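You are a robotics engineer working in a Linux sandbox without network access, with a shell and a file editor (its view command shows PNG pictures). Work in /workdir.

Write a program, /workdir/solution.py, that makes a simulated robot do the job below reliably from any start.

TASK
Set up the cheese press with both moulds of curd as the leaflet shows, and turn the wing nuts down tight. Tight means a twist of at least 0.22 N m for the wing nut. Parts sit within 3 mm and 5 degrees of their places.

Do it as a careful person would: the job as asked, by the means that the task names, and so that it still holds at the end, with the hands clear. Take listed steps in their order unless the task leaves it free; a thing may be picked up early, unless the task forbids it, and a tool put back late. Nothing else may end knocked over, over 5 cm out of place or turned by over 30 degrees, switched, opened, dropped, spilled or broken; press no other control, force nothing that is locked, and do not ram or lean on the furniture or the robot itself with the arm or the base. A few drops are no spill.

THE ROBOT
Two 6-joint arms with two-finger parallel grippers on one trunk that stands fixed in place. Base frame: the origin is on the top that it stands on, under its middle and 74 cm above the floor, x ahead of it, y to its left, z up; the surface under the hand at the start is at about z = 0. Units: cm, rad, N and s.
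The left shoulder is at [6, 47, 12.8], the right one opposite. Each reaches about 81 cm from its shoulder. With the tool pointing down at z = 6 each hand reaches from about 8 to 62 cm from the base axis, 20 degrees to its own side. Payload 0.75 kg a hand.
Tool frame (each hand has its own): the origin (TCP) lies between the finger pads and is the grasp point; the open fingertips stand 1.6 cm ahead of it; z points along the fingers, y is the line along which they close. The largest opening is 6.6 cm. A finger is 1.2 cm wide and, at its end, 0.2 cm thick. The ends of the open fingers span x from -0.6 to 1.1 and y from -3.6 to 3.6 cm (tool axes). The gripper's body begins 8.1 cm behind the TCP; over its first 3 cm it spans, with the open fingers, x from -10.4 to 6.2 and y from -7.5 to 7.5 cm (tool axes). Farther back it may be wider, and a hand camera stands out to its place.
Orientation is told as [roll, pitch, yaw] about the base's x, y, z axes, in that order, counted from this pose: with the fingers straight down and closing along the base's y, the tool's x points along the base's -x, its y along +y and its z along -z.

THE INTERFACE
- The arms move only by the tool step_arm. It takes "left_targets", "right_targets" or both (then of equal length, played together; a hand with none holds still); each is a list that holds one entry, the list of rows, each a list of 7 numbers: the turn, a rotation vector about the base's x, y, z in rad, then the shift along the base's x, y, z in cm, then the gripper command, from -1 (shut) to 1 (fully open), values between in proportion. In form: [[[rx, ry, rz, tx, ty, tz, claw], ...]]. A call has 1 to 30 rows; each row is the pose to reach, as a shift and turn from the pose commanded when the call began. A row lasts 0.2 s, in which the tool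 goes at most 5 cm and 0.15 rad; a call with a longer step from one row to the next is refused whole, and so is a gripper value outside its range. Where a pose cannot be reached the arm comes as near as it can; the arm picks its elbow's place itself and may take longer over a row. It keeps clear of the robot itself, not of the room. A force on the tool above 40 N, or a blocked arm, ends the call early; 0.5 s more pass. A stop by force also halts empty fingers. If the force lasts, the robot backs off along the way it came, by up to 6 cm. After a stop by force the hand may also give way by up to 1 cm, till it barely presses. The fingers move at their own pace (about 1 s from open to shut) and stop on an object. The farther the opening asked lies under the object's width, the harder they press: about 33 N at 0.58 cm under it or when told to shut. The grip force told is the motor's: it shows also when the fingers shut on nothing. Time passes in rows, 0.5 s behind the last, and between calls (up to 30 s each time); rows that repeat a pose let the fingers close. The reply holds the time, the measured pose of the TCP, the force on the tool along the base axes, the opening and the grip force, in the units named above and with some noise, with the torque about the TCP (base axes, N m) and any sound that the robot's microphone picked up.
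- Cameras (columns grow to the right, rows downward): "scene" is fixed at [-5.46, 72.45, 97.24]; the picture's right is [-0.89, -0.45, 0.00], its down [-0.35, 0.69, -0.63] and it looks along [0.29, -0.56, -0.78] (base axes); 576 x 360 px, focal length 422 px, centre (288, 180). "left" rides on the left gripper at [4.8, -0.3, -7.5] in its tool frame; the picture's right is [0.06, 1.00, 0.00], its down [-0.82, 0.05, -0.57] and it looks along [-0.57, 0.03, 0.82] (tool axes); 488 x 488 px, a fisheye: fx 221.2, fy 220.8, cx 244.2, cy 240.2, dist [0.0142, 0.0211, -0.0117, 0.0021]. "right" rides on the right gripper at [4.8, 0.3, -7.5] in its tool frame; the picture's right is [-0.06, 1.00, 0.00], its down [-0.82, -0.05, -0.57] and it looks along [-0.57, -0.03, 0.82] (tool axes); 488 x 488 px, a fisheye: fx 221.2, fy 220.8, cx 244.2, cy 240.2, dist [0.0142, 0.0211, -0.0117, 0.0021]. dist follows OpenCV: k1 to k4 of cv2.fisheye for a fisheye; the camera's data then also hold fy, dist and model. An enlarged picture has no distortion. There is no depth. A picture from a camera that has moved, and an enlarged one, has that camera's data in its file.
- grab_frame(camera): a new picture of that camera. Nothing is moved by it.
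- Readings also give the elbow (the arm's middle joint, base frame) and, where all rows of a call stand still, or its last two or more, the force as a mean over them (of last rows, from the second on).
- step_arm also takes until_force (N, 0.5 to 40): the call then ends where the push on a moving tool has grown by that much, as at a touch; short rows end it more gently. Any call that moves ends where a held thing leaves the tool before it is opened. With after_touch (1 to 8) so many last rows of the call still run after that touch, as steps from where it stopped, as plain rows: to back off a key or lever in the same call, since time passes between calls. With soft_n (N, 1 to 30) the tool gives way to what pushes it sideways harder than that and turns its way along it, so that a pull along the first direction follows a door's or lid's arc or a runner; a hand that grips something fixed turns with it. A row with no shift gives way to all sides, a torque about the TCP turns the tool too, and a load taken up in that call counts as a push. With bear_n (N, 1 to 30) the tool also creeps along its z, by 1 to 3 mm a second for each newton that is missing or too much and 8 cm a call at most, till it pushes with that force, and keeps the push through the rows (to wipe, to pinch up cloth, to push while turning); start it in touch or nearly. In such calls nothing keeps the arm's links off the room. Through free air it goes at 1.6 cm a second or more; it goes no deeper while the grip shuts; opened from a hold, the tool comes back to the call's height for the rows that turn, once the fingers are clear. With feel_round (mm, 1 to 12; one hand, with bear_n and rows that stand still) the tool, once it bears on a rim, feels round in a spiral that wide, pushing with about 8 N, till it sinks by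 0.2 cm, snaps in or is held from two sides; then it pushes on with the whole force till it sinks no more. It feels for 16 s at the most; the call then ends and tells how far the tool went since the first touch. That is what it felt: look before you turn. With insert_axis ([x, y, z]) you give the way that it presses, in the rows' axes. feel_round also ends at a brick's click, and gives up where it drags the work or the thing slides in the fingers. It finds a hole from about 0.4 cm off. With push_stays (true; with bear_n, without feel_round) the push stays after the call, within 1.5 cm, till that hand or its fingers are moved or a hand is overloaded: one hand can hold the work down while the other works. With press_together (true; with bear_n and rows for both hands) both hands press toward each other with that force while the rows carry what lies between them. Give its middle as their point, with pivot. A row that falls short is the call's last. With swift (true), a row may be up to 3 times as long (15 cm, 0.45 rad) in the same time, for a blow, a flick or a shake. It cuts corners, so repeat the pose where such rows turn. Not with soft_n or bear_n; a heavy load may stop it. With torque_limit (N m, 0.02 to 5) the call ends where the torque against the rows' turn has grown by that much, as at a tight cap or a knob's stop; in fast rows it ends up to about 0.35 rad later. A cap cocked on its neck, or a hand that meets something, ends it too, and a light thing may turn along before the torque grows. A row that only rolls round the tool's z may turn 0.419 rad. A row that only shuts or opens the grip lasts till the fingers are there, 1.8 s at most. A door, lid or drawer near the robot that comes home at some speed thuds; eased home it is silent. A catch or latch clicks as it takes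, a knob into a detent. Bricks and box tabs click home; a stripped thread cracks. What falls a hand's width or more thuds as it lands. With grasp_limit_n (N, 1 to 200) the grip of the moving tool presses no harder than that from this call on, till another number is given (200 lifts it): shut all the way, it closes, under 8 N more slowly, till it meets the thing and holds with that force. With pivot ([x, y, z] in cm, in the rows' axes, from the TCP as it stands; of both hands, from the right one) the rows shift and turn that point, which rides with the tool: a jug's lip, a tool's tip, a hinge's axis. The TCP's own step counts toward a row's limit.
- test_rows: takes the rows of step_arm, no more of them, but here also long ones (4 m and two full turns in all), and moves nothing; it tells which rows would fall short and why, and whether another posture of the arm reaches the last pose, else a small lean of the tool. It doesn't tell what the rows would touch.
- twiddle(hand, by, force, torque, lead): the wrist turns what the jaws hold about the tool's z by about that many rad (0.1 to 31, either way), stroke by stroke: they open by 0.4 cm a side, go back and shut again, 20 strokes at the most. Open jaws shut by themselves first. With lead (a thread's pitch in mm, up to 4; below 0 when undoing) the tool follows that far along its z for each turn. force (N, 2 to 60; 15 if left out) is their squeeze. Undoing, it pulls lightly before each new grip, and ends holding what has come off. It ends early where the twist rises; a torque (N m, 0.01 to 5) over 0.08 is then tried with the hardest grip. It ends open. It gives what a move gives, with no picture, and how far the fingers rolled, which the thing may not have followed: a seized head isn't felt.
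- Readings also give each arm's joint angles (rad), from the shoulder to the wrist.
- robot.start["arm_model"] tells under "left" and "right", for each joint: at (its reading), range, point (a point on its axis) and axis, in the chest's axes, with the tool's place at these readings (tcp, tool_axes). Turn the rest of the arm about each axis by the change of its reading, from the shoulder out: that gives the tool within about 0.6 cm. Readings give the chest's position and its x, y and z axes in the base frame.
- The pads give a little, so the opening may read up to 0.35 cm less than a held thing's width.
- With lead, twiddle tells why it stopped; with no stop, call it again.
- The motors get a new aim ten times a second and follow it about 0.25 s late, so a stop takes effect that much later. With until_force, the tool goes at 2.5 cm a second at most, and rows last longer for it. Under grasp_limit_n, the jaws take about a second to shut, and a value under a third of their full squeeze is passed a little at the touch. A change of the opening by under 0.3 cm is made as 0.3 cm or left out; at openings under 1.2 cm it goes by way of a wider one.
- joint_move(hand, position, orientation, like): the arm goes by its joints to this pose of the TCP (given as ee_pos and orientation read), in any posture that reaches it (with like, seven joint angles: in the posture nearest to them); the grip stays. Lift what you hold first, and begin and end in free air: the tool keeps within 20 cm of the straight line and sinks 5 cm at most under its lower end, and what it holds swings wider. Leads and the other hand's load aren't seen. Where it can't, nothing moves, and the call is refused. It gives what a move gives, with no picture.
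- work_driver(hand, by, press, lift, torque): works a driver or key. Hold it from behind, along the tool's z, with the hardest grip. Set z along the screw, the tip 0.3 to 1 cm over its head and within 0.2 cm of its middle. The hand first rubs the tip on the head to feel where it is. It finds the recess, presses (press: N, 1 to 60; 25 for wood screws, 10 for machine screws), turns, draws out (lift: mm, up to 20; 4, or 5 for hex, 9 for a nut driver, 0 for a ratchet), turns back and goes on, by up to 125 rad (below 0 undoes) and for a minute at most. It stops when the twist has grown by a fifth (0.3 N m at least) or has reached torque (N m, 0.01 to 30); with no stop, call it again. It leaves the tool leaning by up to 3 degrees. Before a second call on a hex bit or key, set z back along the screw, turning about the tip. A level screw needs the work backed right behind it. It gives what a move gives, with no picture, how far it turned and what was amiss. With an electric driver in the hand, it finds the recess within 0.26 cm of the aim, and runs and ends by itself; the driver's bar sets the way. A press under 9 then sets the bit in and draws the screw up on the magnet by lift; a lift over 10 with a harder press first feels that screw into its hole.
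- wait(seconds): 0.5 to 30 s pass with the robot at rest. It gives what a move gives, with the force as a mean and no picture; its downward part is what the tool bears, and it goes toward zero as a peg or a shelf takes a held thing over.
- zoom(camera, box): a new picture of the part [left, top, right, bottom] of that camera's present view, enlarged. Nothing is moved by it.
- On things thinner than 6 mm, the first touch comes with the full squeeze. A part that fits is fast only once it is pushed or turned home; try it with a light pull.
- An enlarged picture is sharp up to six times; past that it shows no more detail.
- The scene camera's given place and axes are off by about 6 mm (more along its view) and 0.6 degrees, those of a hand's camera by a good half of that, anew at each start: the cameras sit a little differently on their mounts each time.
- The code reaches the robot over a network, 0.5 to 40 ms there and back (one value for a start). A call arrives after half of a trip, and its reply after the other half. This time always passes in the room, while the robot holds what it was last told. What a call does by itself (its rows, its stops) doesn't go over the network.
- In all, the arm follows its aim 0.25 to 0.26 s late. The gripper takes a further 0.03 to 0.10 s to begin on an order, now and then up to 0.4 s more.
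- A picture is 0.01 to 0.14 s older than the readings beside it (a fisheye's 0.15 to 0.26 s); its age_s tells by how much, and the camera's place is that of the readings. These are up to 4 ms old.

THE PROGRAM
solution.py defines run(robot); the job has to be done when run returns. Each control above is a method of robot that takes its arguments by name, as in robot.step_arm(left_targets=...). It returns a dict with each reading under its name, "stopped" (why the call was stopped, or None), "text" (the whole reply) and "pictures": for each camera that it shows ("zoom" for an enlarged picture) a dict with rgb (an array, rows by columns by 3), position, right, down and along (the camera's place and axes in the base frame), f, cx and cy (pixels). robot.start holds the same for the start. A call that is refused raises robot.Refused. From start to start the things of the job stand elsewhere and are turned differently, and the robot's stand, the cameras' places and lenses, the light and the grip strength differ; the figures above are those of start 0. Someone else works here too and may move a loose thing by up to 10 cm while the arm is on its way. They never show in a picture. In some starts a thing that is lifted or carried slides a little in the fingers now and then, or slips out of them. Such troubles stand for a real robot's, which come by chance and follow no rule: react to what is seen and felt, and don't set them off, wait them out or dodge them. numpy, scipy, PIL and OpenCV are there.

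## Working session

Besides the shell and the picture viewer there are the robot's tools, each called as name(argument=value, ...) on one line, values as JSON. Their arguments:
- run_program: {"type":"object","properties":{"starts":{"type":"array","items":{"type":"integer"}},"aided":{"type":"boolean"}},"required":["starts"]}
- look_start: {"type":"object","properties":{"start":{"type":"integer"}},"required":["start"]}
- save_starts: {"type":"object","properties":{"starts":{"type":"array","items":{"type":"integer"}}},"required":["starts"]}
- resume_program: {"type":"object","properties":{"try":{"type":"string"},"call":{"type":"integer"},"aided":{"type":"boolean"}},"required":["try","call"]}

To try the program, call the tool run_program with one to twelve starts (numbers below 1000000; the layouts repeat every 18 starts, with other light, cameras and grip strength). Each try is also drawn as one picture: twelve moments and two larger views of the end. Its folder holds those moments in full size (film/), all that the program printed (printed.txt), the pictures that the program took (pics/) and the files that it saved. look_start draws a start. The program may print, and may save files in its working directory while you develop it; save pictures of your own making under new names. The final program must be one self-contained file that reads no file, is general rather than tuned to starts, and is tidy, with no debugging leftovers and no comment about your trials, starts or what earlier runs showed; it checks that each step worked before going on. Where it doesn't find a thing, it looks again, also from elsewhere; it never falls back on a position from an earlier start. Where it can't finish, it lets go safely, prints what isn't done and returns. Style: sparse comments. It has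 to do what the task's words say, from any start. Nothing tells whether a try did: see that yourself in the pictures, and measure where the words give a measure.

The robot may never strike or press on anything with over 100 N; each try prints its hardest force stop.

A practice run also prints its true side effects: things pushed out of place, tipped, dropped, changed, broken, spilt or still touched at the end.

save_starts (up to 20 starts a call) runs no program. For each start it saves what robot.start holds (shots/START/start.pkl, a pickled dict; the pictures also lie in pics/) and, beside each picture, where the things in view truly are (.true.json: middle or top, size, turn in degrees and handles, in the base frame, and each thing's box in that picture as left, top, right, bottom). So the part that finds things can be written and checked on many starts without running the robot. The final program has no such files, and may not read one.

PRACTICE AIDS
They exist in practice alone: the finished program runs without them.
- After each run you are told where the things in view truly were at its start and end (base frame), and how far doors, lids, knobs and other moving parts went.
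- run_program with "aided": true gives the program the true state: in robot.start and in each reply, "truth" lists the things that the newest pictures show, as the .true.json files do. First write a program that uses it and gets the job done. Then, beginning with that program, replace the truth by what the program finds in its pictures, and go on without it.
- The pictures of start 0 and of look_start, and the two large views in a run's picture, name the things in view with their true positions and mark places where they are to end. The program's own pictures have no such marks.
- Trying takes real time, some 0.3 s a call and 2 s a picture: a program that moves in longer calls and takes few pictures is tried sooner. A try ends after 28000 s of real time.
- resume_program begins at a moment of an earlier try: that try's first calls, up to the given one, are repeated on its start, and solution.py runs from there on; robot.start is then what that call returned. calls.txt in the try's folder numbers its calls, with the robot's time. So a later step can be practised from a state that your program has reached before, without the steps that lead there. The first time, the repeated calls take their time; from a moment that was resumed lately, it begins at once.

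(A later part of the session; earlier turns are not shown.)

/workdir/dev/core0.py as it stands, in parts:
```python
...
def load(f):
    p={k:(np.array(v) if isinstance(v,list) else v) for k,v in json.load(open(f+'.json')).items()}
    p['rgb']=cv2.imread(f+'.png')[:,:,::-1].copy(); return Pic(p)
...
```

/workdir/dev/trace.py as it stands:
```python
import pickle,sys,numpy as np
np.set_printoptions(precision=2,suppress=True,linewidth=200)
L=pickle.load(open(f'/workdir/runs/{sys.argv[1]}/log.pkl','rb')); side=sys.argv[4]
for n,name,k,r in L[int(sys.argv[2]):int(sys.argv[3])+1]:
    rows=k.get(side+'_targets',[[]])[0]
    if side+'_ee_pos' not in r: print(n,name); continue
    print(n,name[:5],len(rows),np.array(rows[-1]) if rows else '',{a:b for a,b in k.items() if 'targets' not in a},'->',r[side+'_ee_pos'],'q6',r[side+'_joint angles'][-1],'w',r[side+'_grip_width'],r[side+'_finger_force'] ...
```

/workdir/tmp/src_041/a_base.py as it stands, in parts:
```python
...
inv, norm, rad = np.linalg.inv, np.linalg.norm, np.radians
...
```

View /workdir/runs/041_start201/film.png

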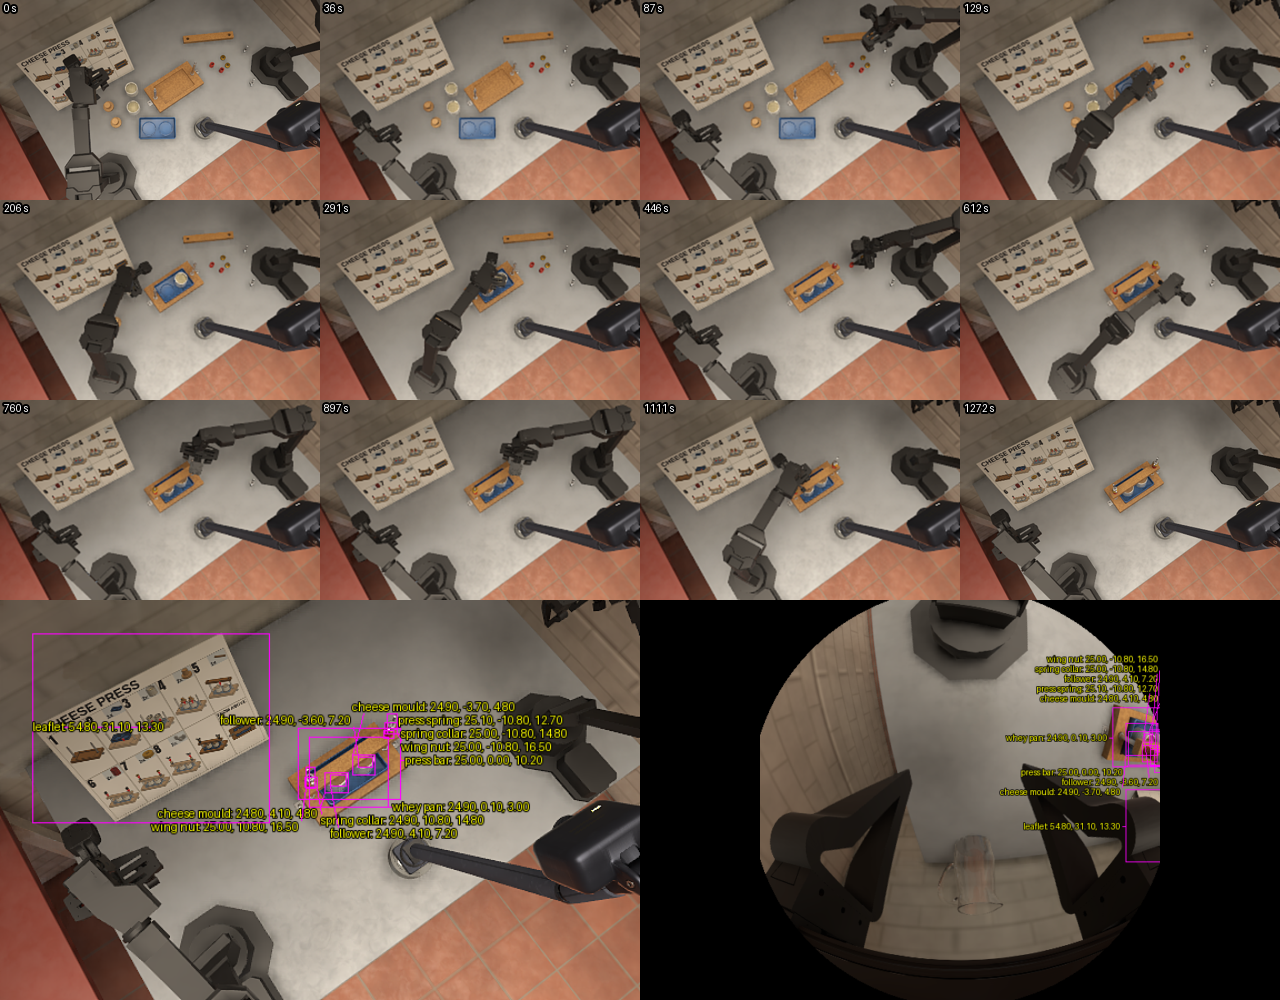

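```bash
cd /workdir && cat > dev/stack.py <<'E'
import pickle,glob,sys,numpy as np
np.set_printoptions(precision=2,suppress=True,linewidth=200)
rows=[]
for d in sorted(sum((glob.glob(f'/workdir/runs/{p}_start*') for p in sys.argv[1:]),[])):
    try: L=pickle.load(open(d+'/log.pkl','rb'))
    except Exception: continue
    hist={}
    for e in L:
        for t in e[3].get('truth',[]) or []:
            c=np.array(t['centre']); n=t['name']
            z={'whey pan':3.0,'cheese mould':4.8,'follower':7.2}.get(n)
            if z and abs(c[2]-z)<0.06 and t['tilt']<2: hist.setdefault(n,[]).append((e[0],c[:2]))
    if 'follower' not in hist: continue
    P=np.round(hist['whey pan'][-1][1]/5)*5
    pan0,pan1=hist['whey pan'][0][1]-P,hist['whey pan'][-1][1]-P
    out=[]
    for n in ('cheese mould','follower'):
        for s in (1,-1):
            h=[c-P-(0,3.9*s) for _,c in hist[n] if np.linalg.norm(c-P-(0,3.9*s))<0.8]
            out.append(h[-1] if h else np.full(2,np.nan))
    rows.append(np.r_[pan0,pan1,np.ravel(out)])
    print(d[14:],'pan',pan0,pan1,'moulds',out[0],out[1],'followers',out[2],out[3],'worst %.2f'%np.nanmax(np.linalg.norm(out,axis=1)))
print(np.nanmean(rows,0)); print(np.nanstd(rows,0))
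E
python dev/stack.py 030 037 038; python dev/trace.py 040_start188 25 38 left; grep -h "placed mould\|placed follower" runs/038_start18[0-5]/notes.txt | cut -c1-130
```

```text
030_start156 pan [0. 0.] [0.  0.1] moulds [0.1 0.1] [0.  0.1] followers [0.1 0.1] [0.  0.2] worst 0.20
030_start157 pan [-0.1  0.1] [-0.1  0.1] moulds [-0.1  0. ] [-0.2  0.1] followers [-0.1  0. ] [-0.2 -0. ] worst 0.22
030_start158 pan [0.  0.1] [-0.1  0.1] moulds [-0.1  0.2] [-0.1  0.1] followers [-0.1  0.2] [-0.2  0.1] worst 0.22
030_start159 pan [-0.1  0.1] [-0.1  0.1] moulds [-0.2  0.1] [-0.1  0.2] followers [-0.2  0. ] [-0.2  0.2] worst 0.28
030_start160 pan [-0.1  0. ] [0.  0.1] moulds [0.  0.1] [-0.1  0.1] followers [0.  0.2] [-0.1  0.2] worst 0.22
030_start162 pan [0.  0.1] [-0.1  0.1] moulds [-0.1  0.1] [-0.1  0.2] followers [-0.2  0.2] [-0.1  0.1] worst 0.28
030_start163 pan [0.  0.1] [-0.1  0.1] moulds [-0.1  0.2] [-0.1  0.2] followers [-0.1  0.3] [-0.1  0.2] worst 0.32
030_start164 pan [0.1 0. ] [-0.1  0.1] moulds [-0.2  0.1] [-0.1  0.1] followers [-0.2  0.1] [-0.2  0.1] worst 0.22
030_start166 pan [-0.1  0.1] [-0.1  0.1] moulds [-0.1  0.2] [-0.1  0.1] followers [-0.2  0.2] [-0.1  0.1] worst 0.28
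030_start167 pan [ 0.1 -0.1] [-0.1  0.1] moulds [-0.2  0.2] [-0.1  0.2] followers [-0.1  0.1] [-0.2  0.2] worst 0.28
037_start161 pan [-0.1  0.1] [0.  0.1] moulds [0.  0.2] [0.  0.2] followers [0.  0.2] [0.  0.2] worst 0.20
037_start168 pan [-0.1  0.1] [-0.1  0.1] moulds [-0.1  0.2] [-0.1  0.2] followers [-0.1  0.1] [-0.2  0.2] worst 0.28
037_start169 pan [-0.1  0.1] [-0.1  0.1] moulds [-0.2  0.1] [-0.1  0.2] followers [-0.2  0.2] [0.  0.2] worst 0.28
037_start170 pan [0.1 0.1] [-0.1  0.1] moulds [-0.1  0.1] [-0.1  0. ] followers [-0.1  0.2] [-0.1 -0.1] worst 0.22
037_start171 pan [-0.1  0.1] [-0.1  0.1] moulds [-0.1  0.2] [-0.1  0.2] followers [-0.1  0.2] [0.  0.1] worst 0.22
037_start172 pan [0.1 0. ] [-0.1  0.1] moulds [-0.1  0.2] [0.  0.1] followers [-0.1  0.2] [0.  0.1] worst 0.22
037_start173 pan [-0.1  0.1] [-0.1  0.1] moulds [-0.1  0.2] [-0.2  0.2] followers [-0.2  0.1] [-0.2  0.3] worst 0.36
037_start174 pan [-0.1  0.1] [-0.1  0.1] moulds [-0.2  0.2] [-0.1  0.2] followers [-0.2  0.2] [-0.1  0.2] worst 0.28
037_start175 pan [-0.1  0.1] [-0.1  0.1] moulds [-0.1  0.2] [-0.1  0.2] followers [-0.2  0.2] [-0.1  0.2] worst 0.28
037_start176 pan [0.  0.1] [0.  0.1] moulds [0.  0.1] [-0.1  0.1] followers [0.  0.2] [-0.1  0.2] worst 0.22
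037_start177 pan [0.1 0. ] [ 0.  -0.1] moulds [-0.1 -0.1] [ 0.1 -0.1] followers [-0.1 -0.1] [ 0.2 -0.1] worst 0.22
037_start178 pan [-0.1  0.1] [-0.1  0.1] moulds [-0.1  0.1] [-0.1  0.2] followers [-0.2  0.2] [-0.1  0.2] worst 0.28
038_start179 pan [-16.6  18. ] [-0.1  0.1] moulds [-0.2  0.2] [-0.1  0.2] followers [-0.2  0.1] [0.  0.2] worst 0.28
038_start180 pan [-0.1  0.1] [-0.1  0.1] moulds [-0.1  0.2] [-0.1  0.2] followers [-0.2  0.2] [-0.1  0.2] worst 0.28
038_start181 pan [-0.1  0.1] [-0.1  0.1] moulds [-0.1  0.2] [-0.1  0.1] followers [-0.1  0.2] [-0.1  0.1] worst 0.22
038_start182 pan [-0.1  0.1] [-0.1  0.1] moulds [0.  0.1] [-0.1  0.2] followers [0.  0.1] [-0.2  0.2] worst 0.28
038_start183 pan [-0.1  0.1] [-0.1  0.1] moulds [-0.1  0.2] [-0.1  0.2] followers [-0.2  0.2] [-0.2  0.2] worst 0.28
038_start184 pan [-0.1  0.1] [-0.1  0. ] moulds [-0.2  0.1] [-0.1 -0.1] followers [-0.2  0. ] [ 0. -0.] worst 0.22
038_start185 pan [-0.1  0.1] [-0.1  0.1] moulds [-0.1  0. ] [-0.1  0.2] followers [0. 0.] [-0.2  0.2] worst 0.28
038_start186 pan [-0.1  0.1] [-0.1  0.1] moulds [-0.2  0.1] [-0.1  0.2] followers [-0.3  0.2] [-0.2  0.2] worst 0.36
038_start187 pan [-0.1  0.1] [-0.1  0.1] moulds [-0.2  0.2] [-0.1  0.1] followers [-0.2  0.2] [-0.1  0.2] worst 0.28
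038_start189 pan [-0.1  0.1] [-0.1  0.1] moulds [-0.2  0.1] [-0.1  0.2] followers [-0.3  0.1] [-0.2  0.2] worst 0.32
038_start190 pan [-0.1  0.1] [-0.1  0.1] moulds [-0.1  0.1] [-0.1  0.1] followers [-0.2  0.2] [-0.2  0.1] worst 0.28
[-0.55  0.62 -0.08  0.09 -0.11  0.14 -0.09  0.14 -0.14  0.15 -0.11  0.15]
[2.84 3.07 0.04 0.04 0.07 0.07 0.05 0.08 0.09 0.09 0.09 0.09]
25 grab_frame
26 step_ 9 [-0.01 -0.01  0.    2.07 -0.18  0.25 -1.  ] {} -> [25.02, -1.6, 4.78] q6 -0.375 w 0.22 30.1 [-4.1, 4.4, 6.3] 
27 grab_frame
28 step_ 10 [-0.01 -0.   -0.   -0.1   1.94  0.64 -1.  ] {} -> [25.11, -0.31, 4.6] q6 -0.384 w 0.23 29.5 [1.8, -12.8, 1.5] 
29 grab_frame
30 step_ 2 [-0.02 -0.   -0.01 -1.   -1.24  0.04 -1.  ] {} -> [25.0, -0.35, 4.56] q6 -0.379 w 0.22 30.4 [-1.0, 1.5, -0.5] 
31 step_ 6 [ 0.01  0.    0.    1.18  0.02 -0.63 -1.  ] {} -> [25.11, -0.51, 4.39] q6 -0.389 w 0.23 29.9 [-5.0, 5.4, 3.8] 
32 grab_frame
33 step_ 2 [ 0.01  0.01 -0.   -0.21  0.32 -0.72 -1.  ] {} -> [25.11, -0.5, 4.39] q6 -0.396 w 0.23 30.2 [-2.0, 0.5, 13.7] 
34 grab_frame
35 step_ 2 [-0.02 -0.   -0.01 -0.86 -0.5   1.18 -1.  ] {} -> [25.11, -0.51, 4.39] q6 -0.393 w 0.23 30.7 [-0.3, -0.1, 2.3] 
36 step_ 3 [ 0.    0.    0.    0.    0.    0.   -0.64] {} -> [25.1, -0.5, 4.38] q6 -0.393 w 1.22 0.1 [0.7, -0.2, 0.3] 
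37 step_ 4 [-0.02 -0.01  0.01  0.14 -0.04  4.45 -0.64] {} -> [25.05, -0.4, 7.6] q6 -0.394 w 1.22 0.0 [0.7, -0.3, -1.8] 
38 grab_frame
[158] placed mould 0.75 24 [-0.06 -0.14  0.  ] [-0.04  0.04 -0.02] true [24.8, 4.0, 4.8] y-2 t0
[163] placed mould 0.80 84 [-0.1   0.06  0.  ] [-0.12  0.12 -0.11] true [24.8, 4.0, 4.8] y-2 t0
[222] placed mould 0.77 95 [ 0.41 -0.32 -0.  ] [ 0.03 -0.07 -0.18] true [25.0, -4.1, 4.8] y-87 t0
[226] placed mould 0.82 84 [ 0.02 -0.09 -0.  ] [ 0.01 -0.07 -0.11] true [25.0, -4.1, 4.8] y-87 t0
[261] placed follower 1.00 38 [ 0.03 -0.21  0.  ] [-0.03  0.27  0.16] true [24.8, 4.1, 7.2] y-102 t0
[290] placed follower 0.87 46 [-0.1   0.04  0.  ] [0.01 0.35 0.36] true [24.9, -3.7, 7.2] y-167 t0
[156] placed mould 0.74 100 [ 0.84 -0.07  0.  ] [ 0.1   0.03 -0.16] true [30.0, 6.2, 4.8] y-28 t0
[160] placed mould 0.79 84 [-0.06  0.42  0.  ] [-0.02  0.01 -0.13] true [30.0, 6.2, 4.8] y-28 t0
[197] placed mould 0.60 78 [ 1.38 -0.43 -0.  ] [ 0.06 -0.    0.05] true [30.0, 14.0, 4.8] y36 t0
[202] placed mould 0.82 84 [-0.16 -0.03  0.  ] [ 0.04  0.02 -0.16] true [30.0, 14.0, 4.8] y36 t0
[241] placed follower 0.95 38 [ 0.21 -0.05  0.  ] [-0.13 -0.01  0.16] true [29.9, 6.2, 7.2] y169 t0
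[273] placed follower 0.97 38 [-0.28  0.11  0.  ] [-0.03  0.09  0.21] true [29.9, 14.1, 7.2] y-38 t0
[141] placed mould 0.64 85 [ 1.94 -0.4  -0.  ] [-0.06 -0.07 -0.11] true [29.9, 4.1, 4.8] y-41 t0
[146] placed mould 0.80 100 [ 0.12  0.15 -0.  ] [-0.04  0.07 -0.16] true [29.9, 4.1, 4.8] y-41 t0
[181] placed mould 0.78 99 [0.27 0.   0.  ] [-0.03  0.05 -0.17] true [29.9, -3.7, 4.8] y179 t0
[185] placed mould 0.82 84 [ 0.01 -0.2   0.  ] [-0.06  0.07 -0.16] true [29.9, -3.7, 4.8] y179 t0
[225] placed follower 1.00 38 [0.1  0.01 0.  ] [0.01 0.08 0.17] true [30.0, 4.0, 7.2] y-99 t0
[260] placed follower 0.95 38 [ 0.17 -0.04  0.  ] [-0.13  0.23  0.15] true [29.8, -3.7, 7.2] y-156 t0
[163] placed mould 0.77 100 [0.54 0.11 0.  ] [ 0.01  0.06 -0.09] true [24.9, -3.7, 4.8] y-104 t0
[167] placed mould 0.85 84 [-0.28  0.19 -0.  ] [-0.06  0.06 -0.15] true [24.9, -3.7, 4.8] y-104 t0
[213] placed mould 0.78 32 [-0.64  0.16  0.  ] [-0.02  0.11 -0.05] true [24.9, 4.1, 4.8] y45 t0
[218] placed mould 0.82 84 [-0.23  0.11 -0.  ] [-0.06  0.13 -0.16] true [24.9, 4.1, 4.8] y45 t0
[259] placed follower 0.97 38 [-0.12 -0.03  0.  ] [-0.13  0.2   0.22] true [24.8, 4.2, 7.2] y22 t0
[292] placed follower 1.00 38 [ 0.06 -0.09 -0.  ] [-0.1   0.15  0.21] true [24.8, -3.7, 7.2] y-123 t0
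[154] placed mould 0.58 90 [ 2.37 -0.94 -0.  ] [0.06 0.01 0.06] true [24.9, -1.1, 4.8] y30 t0
[161] placed mould 0.82 84 [ 0.04  0.14 -0.  ] [-0.01 -0.09  0.02] true [24.9, -1.1, 4.8] y30 t0
[198] placed mould 0.77 99 [ 0.33 -0.16  0.  ] [ 0.11 -0.09 -0.03] true [24.9, -8.8, 4.8] y-137 t0
[202] placed mould 0.80 84 [-0.16 -0.02 -0.  ] [-0.06 -0.02 -0.09] true [24.9, -8.8, 4.8] y-137 t0
[236] placed follower 0.75 36 [ 2.32 -0.77 -0.  ] [-0.21  0.16 -0.25] true [24.8, -1.0, 7.2] y-176 t0
[269] placed follower 0.92 38 [ 0.49 -0.36  0.  ] [ 0.04 -0.06  0.16] true [25.0, -8.9, 7.2] y28 t0
[153] placed mould 0.70 82 [ 1.78 -0.44  0.  ] [-0.06 -0.08 -0.11] true [29.9, 4.1, 4.8] y20 t0
[158] placed mould 0.81 84 [ 0.19 -0.01  0.  ] [-0.11  0.07 -0.1 ] true [29.9, 4.1, 4.8] y20 t0
[202] placed mould 0.77 84 [ 0.59 -0.24 -0.  ] [ 0.05  0.09 -0.09] true [29.8, -3.7, 4.8] y-151 t0
[206] placed mould 0.82 80 [-0.35  0.48  0.  ] [ 0.18  0.08 -0.1 ] true [29.8, -3.7, 4.8] y-151 t0
[241] placed follower 0.97 38 [ 0.11 -0.08 -0.  ] [0.19 0.02 0.19] true [30.0, 3.9, 7.2] y-99 t0
[277] placed follower 0.97 38 [ 0.   -0.14 -0.  ] [-0.12  0.11  0.13] true [29.8, -3.8, 7.2] y147 t0
```

```bash
cd /workdir; ls; wc -l src/*.py; diff -r src tmp/src_041 && echo same; cmp solution.py tmp/solution_041.py && echo solsame; cat dev/stack.py
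```

```text
build.sh
dev
final.sh
mont.py
ortho.py
pics
plot.py
resume.sh
runs
shots
solution.py
src
start0
tmp
   143 src/a_base.py
   209 src/b_shapes.py
   139 src/c_vision.py
   298 src/d_arm.py
   268 src/e_find.py
   225 src/f_plan.py
   241 src/g_bench.py
   465 src/h_job.py
  1988 total
same
solsame
import pickle,glob,sys,numpy as np
np.set_printoptions(precision=2,suppress=True,linewidth=200)
rows=[]
for d in sorted(sum((glob.glob(f'/workdir/runs/{p}_start*') for p in sys.argv[1:]),[])):
    try: L=pickle.load(open(d+'/log.pkl','rb'))
    except Exception: continue
    hist={}
    for e in L:
        for t in e[3].get('truth',[]) or []:
            c=np.array(t['centre']); n=t['name']
            z={'whey pan':3.0,'cheese mould':4.8,'follower':7.2}.get(n)
            if z and abs(c[2]-z)<0.06 and t['tilt']<2: hist.setdefault(n,[]).append((e[0],c[:2]))
    if 'follower' not in hist: continue
    P=np.round(hist['whey pan'][-1][1]/5)*5
    pan0,pan1=hist['whey pan'][0][1]-P,hist['whey pan'][-1][1]-P
    out=[]
    for n in ('cheese mould','follower'):
        for s in (1,-1):
            h=[c-P-(0,3.9*s) for _,c in hist[n] if np.linalg.norm(c-P-(0,3.9*s))<0.8]
            out.append(h[-1] if h else np.full(2,np.nan))
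    rows.append(np.r_[pan0,pan1,np.ravel(out)])
    print(d[14:],'pan',pan0,pan1,'moulds',out[0],out[1],'followers',out[2],out[3],'worst %.2f'%np.nanmax(np.linalg.norm(out,axis=1)))
print(np.nanmean(rows,0)); print(np.nanstd(rows,0))
```

```bash
cd /workdir; cat src/h_job.py
```

```text
# ---------------------------------------------------------------- the job

TIGHT, THREAD, PITCH, ROLL_FRICTION, REGRIP_COST = 0.22, 0.65, 0.15, 0.09, 3.0
PROBES = [np.zeros(3)] * 3 + [0.17 * turn(UP * k * np.pi / 3)[:, 0] for k in (0, 2, 4, 1, 3, 5)]
# For a seated part: the least share of its outline that has to show, and the most that it may seem off in cm and degrees.
SEATED = {PAN: (0.7, 0.42, 1.1), MOULD: (0.42, 0.5, 6), FOLLOWER: (0.6, 0.7, 10), BAR: (0.55, 0.5, 4),
          SPRING: (0.45, 0.9, 10), COLLAR: (0.65, 0.6, 8)}


def nearest_turn(pose, period, like):
    """The pose turned about its axis, as far as its symmetry lets it, to be like another."""
    angle = yaw_of(inv(pose) @ like)
    return pose @ flat(0, 0, 0, angle - (wrap(angle, period) if period else 0))


class Job(Bench):
    def __init__(self, robot):
        super().__init__(robot)
        self.shunned = []

    def place_of(self, seat):
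        return (np.eye(4) if seat.base is None else self.rig.press if seat.base is PRESS else seat.base.pose) @ seat.place

    def choose(self, part, seat):
        """A way to take the part, and where to bring it: to its seat, or to a place where it is taken anew."""
        shape, target, shunned = part.shape, self.place_of(seat), self.shunned
        space = Space(self.things(part))
        plans = takings(self.arms, space, shape, part.pose, shunned)
        fallen = tilt_of(part.pose) > 0.5
        best, stop = cheapest([] if fallen else plans, space, shape, seat, target, shunned), seat
        places = list(space.free_places(shape)) if plans and best.cost > plans[0].cost + REGRIP_COST + 1 else []
        for first, second in itertools.product(self.arms, self.arms):
            own = [p for p in plans if p.arm is first]
            if not own or not within_reach(second, target):
                continue
            for rank, place in enumerate(handy(places, {first, second}, part.pose[:3, 3], target[:3, 3])[:40]):
                limit = best.cost - REGRIP_COST
                if limit < own[0].cost + 0.3 * rank:
                    break
                onward = cheapest(takings([second], space, shape, place, shunned, (0, 15, -15)),
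                                  space, shape, seat, target, shunned, limit - own[0].cost)
                if onward.arm is not None:
                    there = cheapest(own, space, shape, Seat(None, place), place, shunned, limit - onward.cost)
                    if there.arm is not None:
                        best, stop = there._replace(cost=there.cost + onward.cost + REGRIP_COST), Seat(None, place)
        return self.turn_round(part, plans, space, places) if fallen and best.cost > 22 + 10 * (shape is BAR) else (best, stop)

    def turn_round(self, part, plans, space, places):
        """A way to lay a fallen part down anew, turned so that it can be set upright from there."""
        shape, best, stop = part.shape, Plan(np.inf), None
        tilt = min(shape.rests[1:], key=lambda rest: abs(rest - tilt_of(part.pose)), default=0)
        for arm in {p.arm for p in plans}:
            own, spots = [p for p in plans if p.arm is arm], handy(places, [arm], part.pose[:3, 3])
            for place, swing in itertools.product(spots[:24:3], (0, 0.8, -0.8, 1.6, -1.6)):
                x, y, _ = arm.chain.shoulder - place[:3, 3]
                seat = Seat(None, shifted(laid(shape, tilt, np.arctan2(x, -y) + swing), place[:3, 3]))
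                there = cheapest(own, space, shape, seat, seat.place, self.shunned, best.cost)
                if there.arm and any(tilt_of(p.take) < rad(135) for p in takings([arm], space, shape, seat.place, [])):
                    best, stop = there, seat
        return best, stop

    def approach(self, part, seat):
        """Bring an open hand over the part and see it from close by."""
        shape = part.shape
        chosen, stop = self.choose(part, seat)
        if chosen.arm is None:
            part.found = False
            raise Trouble(f"no hand can bring the {shape.name} to its place")
        arm, width, known = chosen.arm, chosen.grip.width + chosen.grip.spare, chosen.take @ chosen.hold
        say("plan", shape.name, arm.side, chosen.cost, chosen.grip.width, "lean", 180 - np.degrees(tilt_of(chosen.hold)), 180 - np.degrees(tilt_of(chosen.take)), f"relay {stop.place[:2, 3]}" * (stop is not seat), chosen.take[:3, 3])  #D
        try:
            self.travel(arm, shifted(chosen.take, UP * (depth_round(shape, known, chosen.take, width) + LOOK - 1)))
        except Trouble:
            self.shunned.append((arm, chosen.take))
            raise
        if abs(arm.width - width) > 0.25:
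            arm.grip(width)
        self.recheck(arm.look(), part)
        seen = min((nearest_turn(pose, shape.period, known) for pose in readings(shape, part.pose)),
                   key=lambda pose: norm(gap(pose, known)[:3]))
        self.shunned += [(arm, chosen.take)] * (not part.found)
        if not part.found or norm(gap(seen, known) * (4, 4, 4, 1, 1, 1)) > 1.8:
            raise Trouble(f"the {shape.name} is not where it was")
        take = off_table(seen @ inv(chosen.hold), width, skimmed(shape, seen))
        return chosen._replace(take=take, hold=inv(take) @ seen), stop

    def lift_clear(self, arm):
        space, load = Space(self.things()), arm.load and (arm.load.shape, arm.hold)
        for _ in range(6):
            arm.rise(2.2)
            if arm.stopped or space.room(arm.pose, arm.width, load).min() > 0.9:
                return

    def take(self, part, chosen):
        arm, grip = chosen.arm, chosen.grip
        depth = depth_round(part.shape, part.pose, chosen.take, arm.width)
        arm.move(shifted(chosen.take, UP * (depth + 1.5)), speed=1.5)
        for z in np.linspace(depth + 0.6, 1.2, int(depth / 1.2) + 1):
            arm.move(shifted(chosen.take, UP * z), speed=0.6)
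        arm.poise(chosen.take, 0.45)
        arm.settle(chosen.take, 0.08, tries=3)
        for _ in range(3):
            if arm.height_over(chosen.take) > 0.08:
                arm.sink(arm.height_over(chosen.take))
        miss = gap(arm.pose, chosen.take)[3:]
        say("take", miss)  #D
        if norm(miss[:2]) > 0.45 or miss[2] > 0.4:
            self.shunned.append((arm, chosen.take))
            arm.relax()
            arm.rise(depth + 2)
            raise Trouble(f"the fingers did not get round the {part.shape.name}")
        hold = inv(arm.pose) @ chosen.take @ chosen.hold
        hold[1, 3] = chosen.hold[1, 3]
        arm.grip(0, grip.force)
        arm.load, arm.grasp, arm.hold, part.pose = part, grip, hold, None
        self.lift_clear(arm)
        self.feel_load(arm)

    def feel_load(self, arm):
        """See how the part lies in the fingers now."""
        shape = arm.load.shape
        if not arm.holds():
            raise Trouble(f"the {shape.name} slipped out of the fingers")
        guess = arm.pose @ arm.hold
        picture = arm.look_at(shape, guess)
        axes = np.kron(np.eye(2), picture.tool[:3, :3])
        spin = 0.01 if not shape.period else 8 if shape is NUT and arm.grasp is not BY_WINGS else 2
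        slant = 12 if shape is NUT and tilt_of(arm.hold) < 2.6 else 1
        pivot = jacobian(lambda d: gap(nudged(picture.tool, axes @ d) @ arm.hold, guess), 6)[1]
        spread = pivot @ spread_of((slant, max(3, slant / 2), max(spin, slant)), (0.25, 0.08, 0.25)) @ pivot.T
        pose, _, share, n = fit(picture, shape, guess, spread, WIDE)
        worth = merit(picture, shape, pose, share, ())
        if worth < 0.7:
            start = home_in(picture, shape, guess, 6 * spread, np.array((6, 4, 3, 2)) * picture.focal[0] / 221)
            other, _, share, n = fit(picture, shape, start, 3 * spread, WIDE)
            pose, worth = max((pose, worth), (other, merit(picture, shape, other, share, ())), key=lambda f: f[1])
        say("hold", shape.name, arm.width, worth, n, np.degrees(gap(inv(picture.tool) @ pose, arm.hold)[:3]), gap(inv(picture.tool) @ pose, arm.hold)[3:])  #D
        snap("hold", picture, (shape, pose))  #D
        if worth < 0.45 or abs(arm.width - arm.grasp.width) > 0.5:
            raise Trouble(f"the {shape.name} does not lie well in the fingers")
        arm.hold = inv(picture.tool) @ pose

    def sight_seat(self, arm, seat, closely=None):
        """The seat's pose as this hand's camera sees it from here."""
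        if seat.base is None:
            return seat.place
        shape, pose = (PRESS, self.rig.press) if seat.base is PRESS else (seat.base.shape, seat.base.pose)
        others, picture = self.others(seat.base), arm.look()
        spread = camera_spread(picture, pose, 0.5, 0.25) + (0 if shape is PRESS else spread_of(0.5, 0.1))
        pose, cov, share, n = fit(picture, shape, pose, spread, WIDE[3:], others)
        say("seat", shape.name, share, n, (pose @ seat.place - self.place_of(seat))[:3, 3])  #D
        snap("seat", picture, (shape, pose, others))  #D
        if share < 0.45:
            raise Trouble(f"the {shape.name} was not seen clearly")
        if closely:
            picture = arm.look(apply(pose @ seat.place, UP * seat.entry), closely)
            closer, _, share, n = fit(picture, shape, pose, 2 * cov + spread_of(0.1, 0.04), WIDE[3:], others)
            say(" close", share, n, (closer @ seat.place - pose @ seat.place)[:3, 3])  #D
            snap("close", picture, (shape, closer, others))  #D
            pose = closer if share > 0.5 else pose
        return pose @ seat.place

    def vantage(self, arm, hover):
        """A pose near hover from which a large load hides little of the press."""
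        lens, space, shape = self.rig.lenses[arm.side], Space(self.things()), arm.load.shape

        def seen(T):
            q, over_rods = arm.solve(T), arm.solve(shifted(T, UP * max(0, ROD_TIP + 4 - T[2, 3])), margin=0.02)
            if q is None or over_rods is None or space.room(T, arm.width, (shape, arm.hold)).min() < 1.5:
                return -1
            lens.pose = arm.camera(q)
            return len(lens.outline(PRESS, self.rig.press, [(T @ arm.hold, shape.solids), *self.others(PRESS)]))

        aside = [shifted(hover, self.rig.press[:3, 1] * y + UP * z) for z in (0, 3) for y in (5, -5)]
        return max([hover] + aside, key=seen)

    def line_up(self, arm, goal, seat):
        """Hold the part just over the mouth of its seat."""
        shape, entry = arm.load.shape, shifted(goal, UP * seat.entry)
        arm.move(arm.over(entry, 1.8), speed=1.5)
        arm.poise(entry, 0.75)
        if seat.base is not None:
            arm.settle(entry, 0.045, arm.hold[:3, 3], 0.05 / shape.radius if shape.radius > 4 else 0.03)
        arm.strain = np.zeros(6)

    def bear_down(self, arm, goal, seat, near):
        """Go down in short steps till the part rests. Below the neck it is left to be guided."""
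        behind = 0.0
        while (height := arm.height_over(goal)) > (-0.3 if seat.entry < 1 else 0.1) and not arm.stopped:
            at_mouth = height > seat.entry - 0.5
            if behind > (0.22 if height < near or at_mouth and arm.force[2] > 8 else 0.8):
                break
            drop = 0.3 if at_mouth else np.clip(height / 2, 0.25, 0.55)
            steered = 0 < seat.neck < height
            arm.move(shifted(goal, UP * (height - drop)) if steered else shifted(arm.pose, -UP * drop), speed=0.3)
            behind = max(0.0, behind + drop + arm.height_over(goal) - height)
            say("  down", behind, apply(arm.pose, arm.hold[:3, 3]) - apply(goal, arm.hold[:3, 3]), arm.height_over(goal), arm.force, arm.stopped or "")  #D

    def lower(self, arm, goal, seat):
        """Bring the part down till it rests; True if that is in its seat."""
        self.line_up(arm, goal, seat)
        arm.sink(arm.height_over(goal) - max(0, seat.entry - 0.25))
        say("entry", seat.entry, np.degrees(gap(arm.pose, goal)[:3]), apply(arm.pose, arm.hold[:3, 3]) - apply(goal, arm.hold[:3, 3]), arm.force)  #D
        near = min(0.6, seat.entry / 2) or 0.6
        self.bear_down(arm, goal, seat, near)
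        return arm.height_over(goal) < near or seat.base is None

    def slide_in(self, arm, goal, seat):
        """Set the pan with one corner into its recess, and draw that to the recess's corner so that the rest drops in."""
        def draw(way, beyond):
            arm.move(shifted(arm.pose, way * (beyond - way @ gap(arm.pose, goal)[3:]) - 0.2 * UP), speed=0.25)
            say("after", arm.height_over(goal), apply(arm.pose, arm.hold[:3, 3]) - apply(goal, arm.hold[:3, 3]), arm.force, arm.stopped or "", pan_truth(arm))  #D

        along, across = ((goal @ arm.hold)[:3, :2] * (1, np.sign(inv(arm.hold)[1, 3]))).T
        along *= np.sign(along @ (arm.chain.shoulder - goal[:3, 3]))
        self.lower(arm, shifted(goal, -0.35 * (along + across)), seat)
        say("before", arm.side, arm.height_over(goal), arm.force, pan_truth(arm))  #D
        draw(across, 1.35)
        draw(along, 0.85)
        arm.relax()
        draw(across, 1.35)
        self.bear_down(arm, goal, seat, 1)
        say("pressed", arm.height_over(goal), arm.force, pan_truth(arm))  #D
        return arm.height_over(goal) < 0.35

    def start_thread(self, arm, goal, seat):
        """Set the nut on the rod and turn it; True if a pull then shows that the thread holds it."""
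        foot = arm.hold[:3, 3]  #D
        self.line_up(arm, goal, seat)
        for _ in range(7):
            arm.sink(0.35)
            say("  sink", apply(arm.pose, foot) - apply(goal, foot), arm.force, arm.strain * 1e3, nuts(self))  #D
            if arm.strain[1] > 0.011 or arm.height_over(goal) < 0:
                break
        arm.roll(2.8 - arm.wound, torque_limit=0.15)
        say("first", arm.q[5], apply(arm.pose, foot) - apply(goal, foot), arm.force, arm.torque, arm.stopped or "", nuts(self))  #D
        arm.relax()
        height = arm.height_over(goal)
        arm.sink(-0.5)
        arm.sink(-0.4)
        say("pull", arm.height_over(goal) - height, arm.force, arm.width, nuts(self))  #D
        return arm.holds() and arm.height_over(goal) < height + 0.3

    def give(self, arm, seat):
        """Carry the part to its seat and put it in, still holding it; gives the seat's pose as it was seen."""
        shape = arm.load.shape
        for probe in PROBES:
            planned = arm.hold
            T = giving(arm, Space(self.things()), shape, arm.grasp, planned, seat, self.place_of(seat), self.shunned)[1]
            if T is None:
                break
            hover = arm.over(T, seat.entry + LOOK)
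            large = shape.radius > 4
            self.travel(arm, self.vantage(arm, hover) if large and seat.base is PRESS else hover)
            self.feel_load(arm)
            if norm(gap(arm.hold, planned) * (8, 8, 8, 1, 1, 1)) > 0.6:
                continue
            hold = as_set(shape, arm.hold, seat)
            place = self.sight_seat(arm, seat, None if large else 2 * shape.radius + 3)
            goal = shifted(nearest_turn(place, None if screwed(shape, seat) else shape.period, T @ hold) @ inv(hold), probe)
            if large:
                arm.move(arm.over(goal, seat.entry + LOOK), speed=2)
            put = {NUT: self.start_thread, PAN: self.slide_in}.get(shape, self.lower) if seat.base is PRESS else self.lower
            done = put(arm, goal, seat)
            arm.relax()
            if done and arm.holds():
                return place
            say("blocked", arm.height_over(goal))  #D
            arm.rise(seat.entry + 2.5 - arm.height_over(goal))
            self.feel_load(arm)
        raise Trouble(f"the {shape.name} did not go into its place")

    def let_go(self, arm, seat):
        part, width = arm.load, arm.grasp.width + RELEASE
        part.pose, arm.load = arm.pose @ arm.hold, None
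        arm.grip(width)
        if abs(arm.pose[2, 1]) > 0.3:
            arm.move(arm.pose @ frame(-3.5 * UP), speed=1)
        arm.rise(max(seat.entry + 1, depth_round(part.shape, part.pose, arm.pose, width) + 2))
        if seat.base is None:
            part.found = tilt_of(part.pose) < 0.15
            part.pose = flat(*part.pose[:2, 3], 0, yaw_of(part.pose))

    def tighten(self, arm):
        """Creep on with the hardest grip till that is about to slip; gives the greatest twist that was reached."""
        arm.grip(0, 200)
        width, twists = arm.width, [0.0]
        for _ in range(18):
            arm.roll(0.03)
            twists.append(arm.torque[2])
            steady = np.convolve(twists, (0.5, 0.5), "valid")
            say("  creep", "%.3f %.3f" % (arm.q[5], (arm.aimed - arm.q)[5]), arm.width, arm.torque[2], nuts(self))  #D
            if steady[-1] > 0.36 or steady[-1] < steady.max() - 0.04 > 0.2 or arm.width < width - 0.07:
                break
        arm.aim([ROLL_JOINT * (arm.q - arm.aimed)] * 2)
        return steady.max() - ROLL_FRICTION

    def find_wings(self, arm, place):
        """Lift the hand off the nut on a rod and turn it to the wings anew; gives the place of that rod."""
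        arm.grip(arm.width + 0.5)
        arm.rise(place[2, 3] + 5.5 - arm.pose[2, 3])
        arm.grip(6.6)
        picture = arm.look_at(NUT, place)
        pose, worth = max((spot(picture, NUT, shifted(place, UP * z), 0.6) for z in (0.1, 0.5, 0.9)), key=lambda found: found[1])
        say("wings", worth, pose[:3, 3], np.degrees(wrap(yaw_of(arm.pose) + np.pi / 2 - yaw_of(pose), np.pi)), nuts(self))  #D
        snap("wings", picture, (NUT, pose))  #D
        if worth < 0.5:
            raise Trouble("the wing nut is not on its rod")
        arm.roll(wrap(arm.wound + yaw_of(arm.pose) + np.pi / 2 - yaw_of(pose), np.pi) - arm.wound)
        return flat(*pose[:2, 3], place[2, 3])

    def grip_wings(self, arm, foot):
        """Shut the hand on the nut on a rod, with the pads level with the wings."""
        hold = hold_of(NUT, BY_WINGS, 0)
        goal = flat(*foot, yaw_of(arm.pose @ hold)) @ inv(hold)
        for _ in range(3):
            if norm(gap(goal, arm.pose)[3:] * (1, 1, 0.6)) > 0.25:
                arm.move(goal, speed=0.6)
        say("grip", gap(arm.pose, goal)[3:], np.degrees(gap(arm.pose, goal)[:3]))  #D
        arm.grip(0, 20)

    def run_down(self, arm, place):
        """Turn the nut on, half a turn at a time, till it is tight."""
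        def on_wings():
            return abs(arm.width - BY_WINGS.width) < 0.15

        turned, free = 0.0, True
        for _ in range(32):
            if free and on_wings():
                arm.grip(6.6)
                if arm.wound > 0.4:
                    arm.roll(-np.pi)
            else:
                place = self.find_wings(arm, place)
            self.grip_wings(arm, place[:3, 3] + UP * max(0, THREAD - PITCH * turned / (2 * np.pi)))
            if on_wings():
                start = arm.wound
                free = arm.roll(2 - start, 0.14 if turned < 6.5 * np.pi else 0.055, torque_limit=0.12)
                turned += arm.wound - start
                say("stroke", turned / np.pi, arm.pose[:3, 3], arm.width, arm.torque[2], arm.force, nuts(self))  #D
                if not free and on_wings() and self.tighten(arm) > TIGHT:
                    return
        raise Halt("the wing nut did not get tight")

    def sits_right(self, part, seat):
        """Compare the part with its seat in fresh pictures; a shallow seat is looked at from two sides."""
        shape, place = part.shape, self.place_of(seat)
        if shape is NUT or norm(part.pose[:2, 3] - place[:2, 3]) > 2.5:
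            return part.seated
        arm, shallow, misses = (self.active or self.arms)[0], seat.entry < 1, []
        (least, length, angle), (model, aside) = SEATED[shape], (RIM, 1.5) if shape is PAN else (shape, 11)
        for yaw in [None] * (part.found and not shallow) + [-2.2 * arm.sign, 0, -1.1 * arm.sign]:
            if yaw is not None and not self.view(arm, place[:3, 3] - aside * turn(UP * yaw)[:, 0], place[2, 3] + 13, yaw):
                continue
            with contextlib.suppress(Trouble):
                seen = nearest_turn(self.sight_seat(arm, seat) if shallow else place, shape.period, part.pose)
                picture, others = arm.look_at(shape, seen), self.others(part)
                spread = spread_of((3, 3, 2 if shape.period else 0.01), 0.3)
                pose, _, share, n = fit(picture, model, seen, spread, WIDE[3:], others)
                say("placed", shape.name, share, n, np.degrees(gap(pose, seen)[:3]), gap(pose, seen)[3:], truly(self, part, seen))  #D
                snap("placed", picture, (model, pose, others))  #D
                misses += [gap(pose, seen)] * bool(share > least and n > 20)
            miss = np.mean(misses if shallow else misses[-1:], 0) if len(misses) > shallow else np.full(6, np.inf)
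            if norm(miss[3:]) < length and norm(miss[:2]) < rad(angle):
                part.pose = shifted(nearest_turn(place, shape.period, part.pose), miss[3:] * (0.7, 0.7, 0))
                part.found = part.seated = True
                return True
        part.found = False
        return False

    def put_aside(self, arm):
        part, space = arm.load, Space(self.things())
        places = handy(space.free_places(part.shape), [arm], *[arm.pose[:3, 3]] * 4)[:30]
        for hold, place in itertools.product((arm.hold, hold_of(part.shape, arm.grasp, 0)), places):
            seat = Seat(None, place)
            T = giving(arm, space, part.shape, arm.grasp, hold, seat, place, self.shunned)[1]
            if T is not None:
                self.travel(arm, arm.over(T, LOOK))
                self.lower(arm, T, seat)
                arm.relax()
                self.let_go(arm, seat)
                part.found = False
                return

    def recover(self):
        """Put down what a hand holds, or note where it was lost."""
        for arm in [arm for arm in self.arms if arm.load]:
            for _ in range(3):
                for step in (self.lift_clear, self.put_aside):
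                    with contextlib.suppress(Trouble):
                        if arm.load and arm.holds():
                            step(arm)
            if arm.load and arm.holds():
                raise Trouble(f"there is no place to put the {arm.load.shape.name} down")
            if arm.load:
                arm.load.pose, arm.load.found, arm.load = flat(*apply(arm.pose, arm.hold[:3, 3])[:2]), False, None

    def bring(self, part, seat):
        chosen, stop = self.approach(part, seat)
        self.take(part, chosen)
        place = self.give(chosen.arm, stop)
        try:
            if screwed(part.shape, stop):
                part.found = False
                self.run_down(chosen.arm, place)
                part.found = part.seated = True
        finally:
            self.let_go(chosen.arm, stop)

    def install(self, part, seat):
        for _ in range(14):
            if self.sits_right(part, seat):
                keep(self)  #D
                return
            self.seek([part])
            try:
                self.bring(part, seat)
            except Trouble as trouble:
                say("trouble", trouble)  #D
                self.recover()
                keep(self)  #D
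        raise Trouble(f"the {part.shape.name} could not be put in its place")

    def install_all(self, shape, seats):
        """Share the parts of one kind out among their seats so that they are easiest to bring there."""
        parts = [part for part in self.parts if part.shape is shape]
        self.seek(parts)
        costs = np.array([[min(99, self.choose(part, seat)[0].cost) for seat in seats] for part in parts])
        if np.trace(costs) > np.trace(costs[::-1]):
            parts, costs = parts[::-1], costs[::-1]
        for i in np.argsort(np.diag(costs)):
            self.install(parts[i], seats[i])
        return parts

    def work(self):
        for arm in self.arms:
            arm.wake()
            self.park(arm)
        for arm in self.arms[::-1]:
            self.calibrate(arm)
        self.find_leaflet()
        self.seek(self.parts)
        keep(self)  #D
        pan, = self.install_all(PAN, [Seat(PRESS, flat(0, 0, 1.8), BASE_TOP - 1.8)])
        moulds = self.install_all(MOULD, [Seat(pan, flat(*at, 0.4), 0.4) for at in RINGS])
        self.install_all(FOLLOWER, [Seat(mould, flat(0, 0, 3), 2.2) for mould in moulds])
        for shape, places, z in ((BAR, [AXIS], 9.2), (SPRING, RODS, 11.2), (COLLAR, RODS, 14.3), (NUT, RODS, 15.3)):
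            self.install_all(shape, [Seat(PRESS, flat(*at, z), ROD_TIP - z, SHOULDER - z) for at in places])

    def wind_up(self):
        """Let go, take the hands clear and tell what is left to do."""
        with contextlib.suppress(Trouble):
            self.recover()
        for arm in list(self.active):
            with contextlib.suppress(Trouble):
                if arm.load:
                    arm.move(shifted(arm.pose, -UP * lowest(arm.pose @ arm.hold, arm.load.shape.solids)), speed=0.4, until_force=8)
                    self.let_go(arm, Seat(None, None))
            with contextlib.suppress(Trouble):
                self.park(arm)
        undone = collections.Counter(part.shape.name for part in self.parts if not part.seated)
        print("Not in place: " + ", ".join(f"{n} x {name}" for name, n in undone.items()) if undone
              else "The press is set up and both wing nuts are tight.")
```

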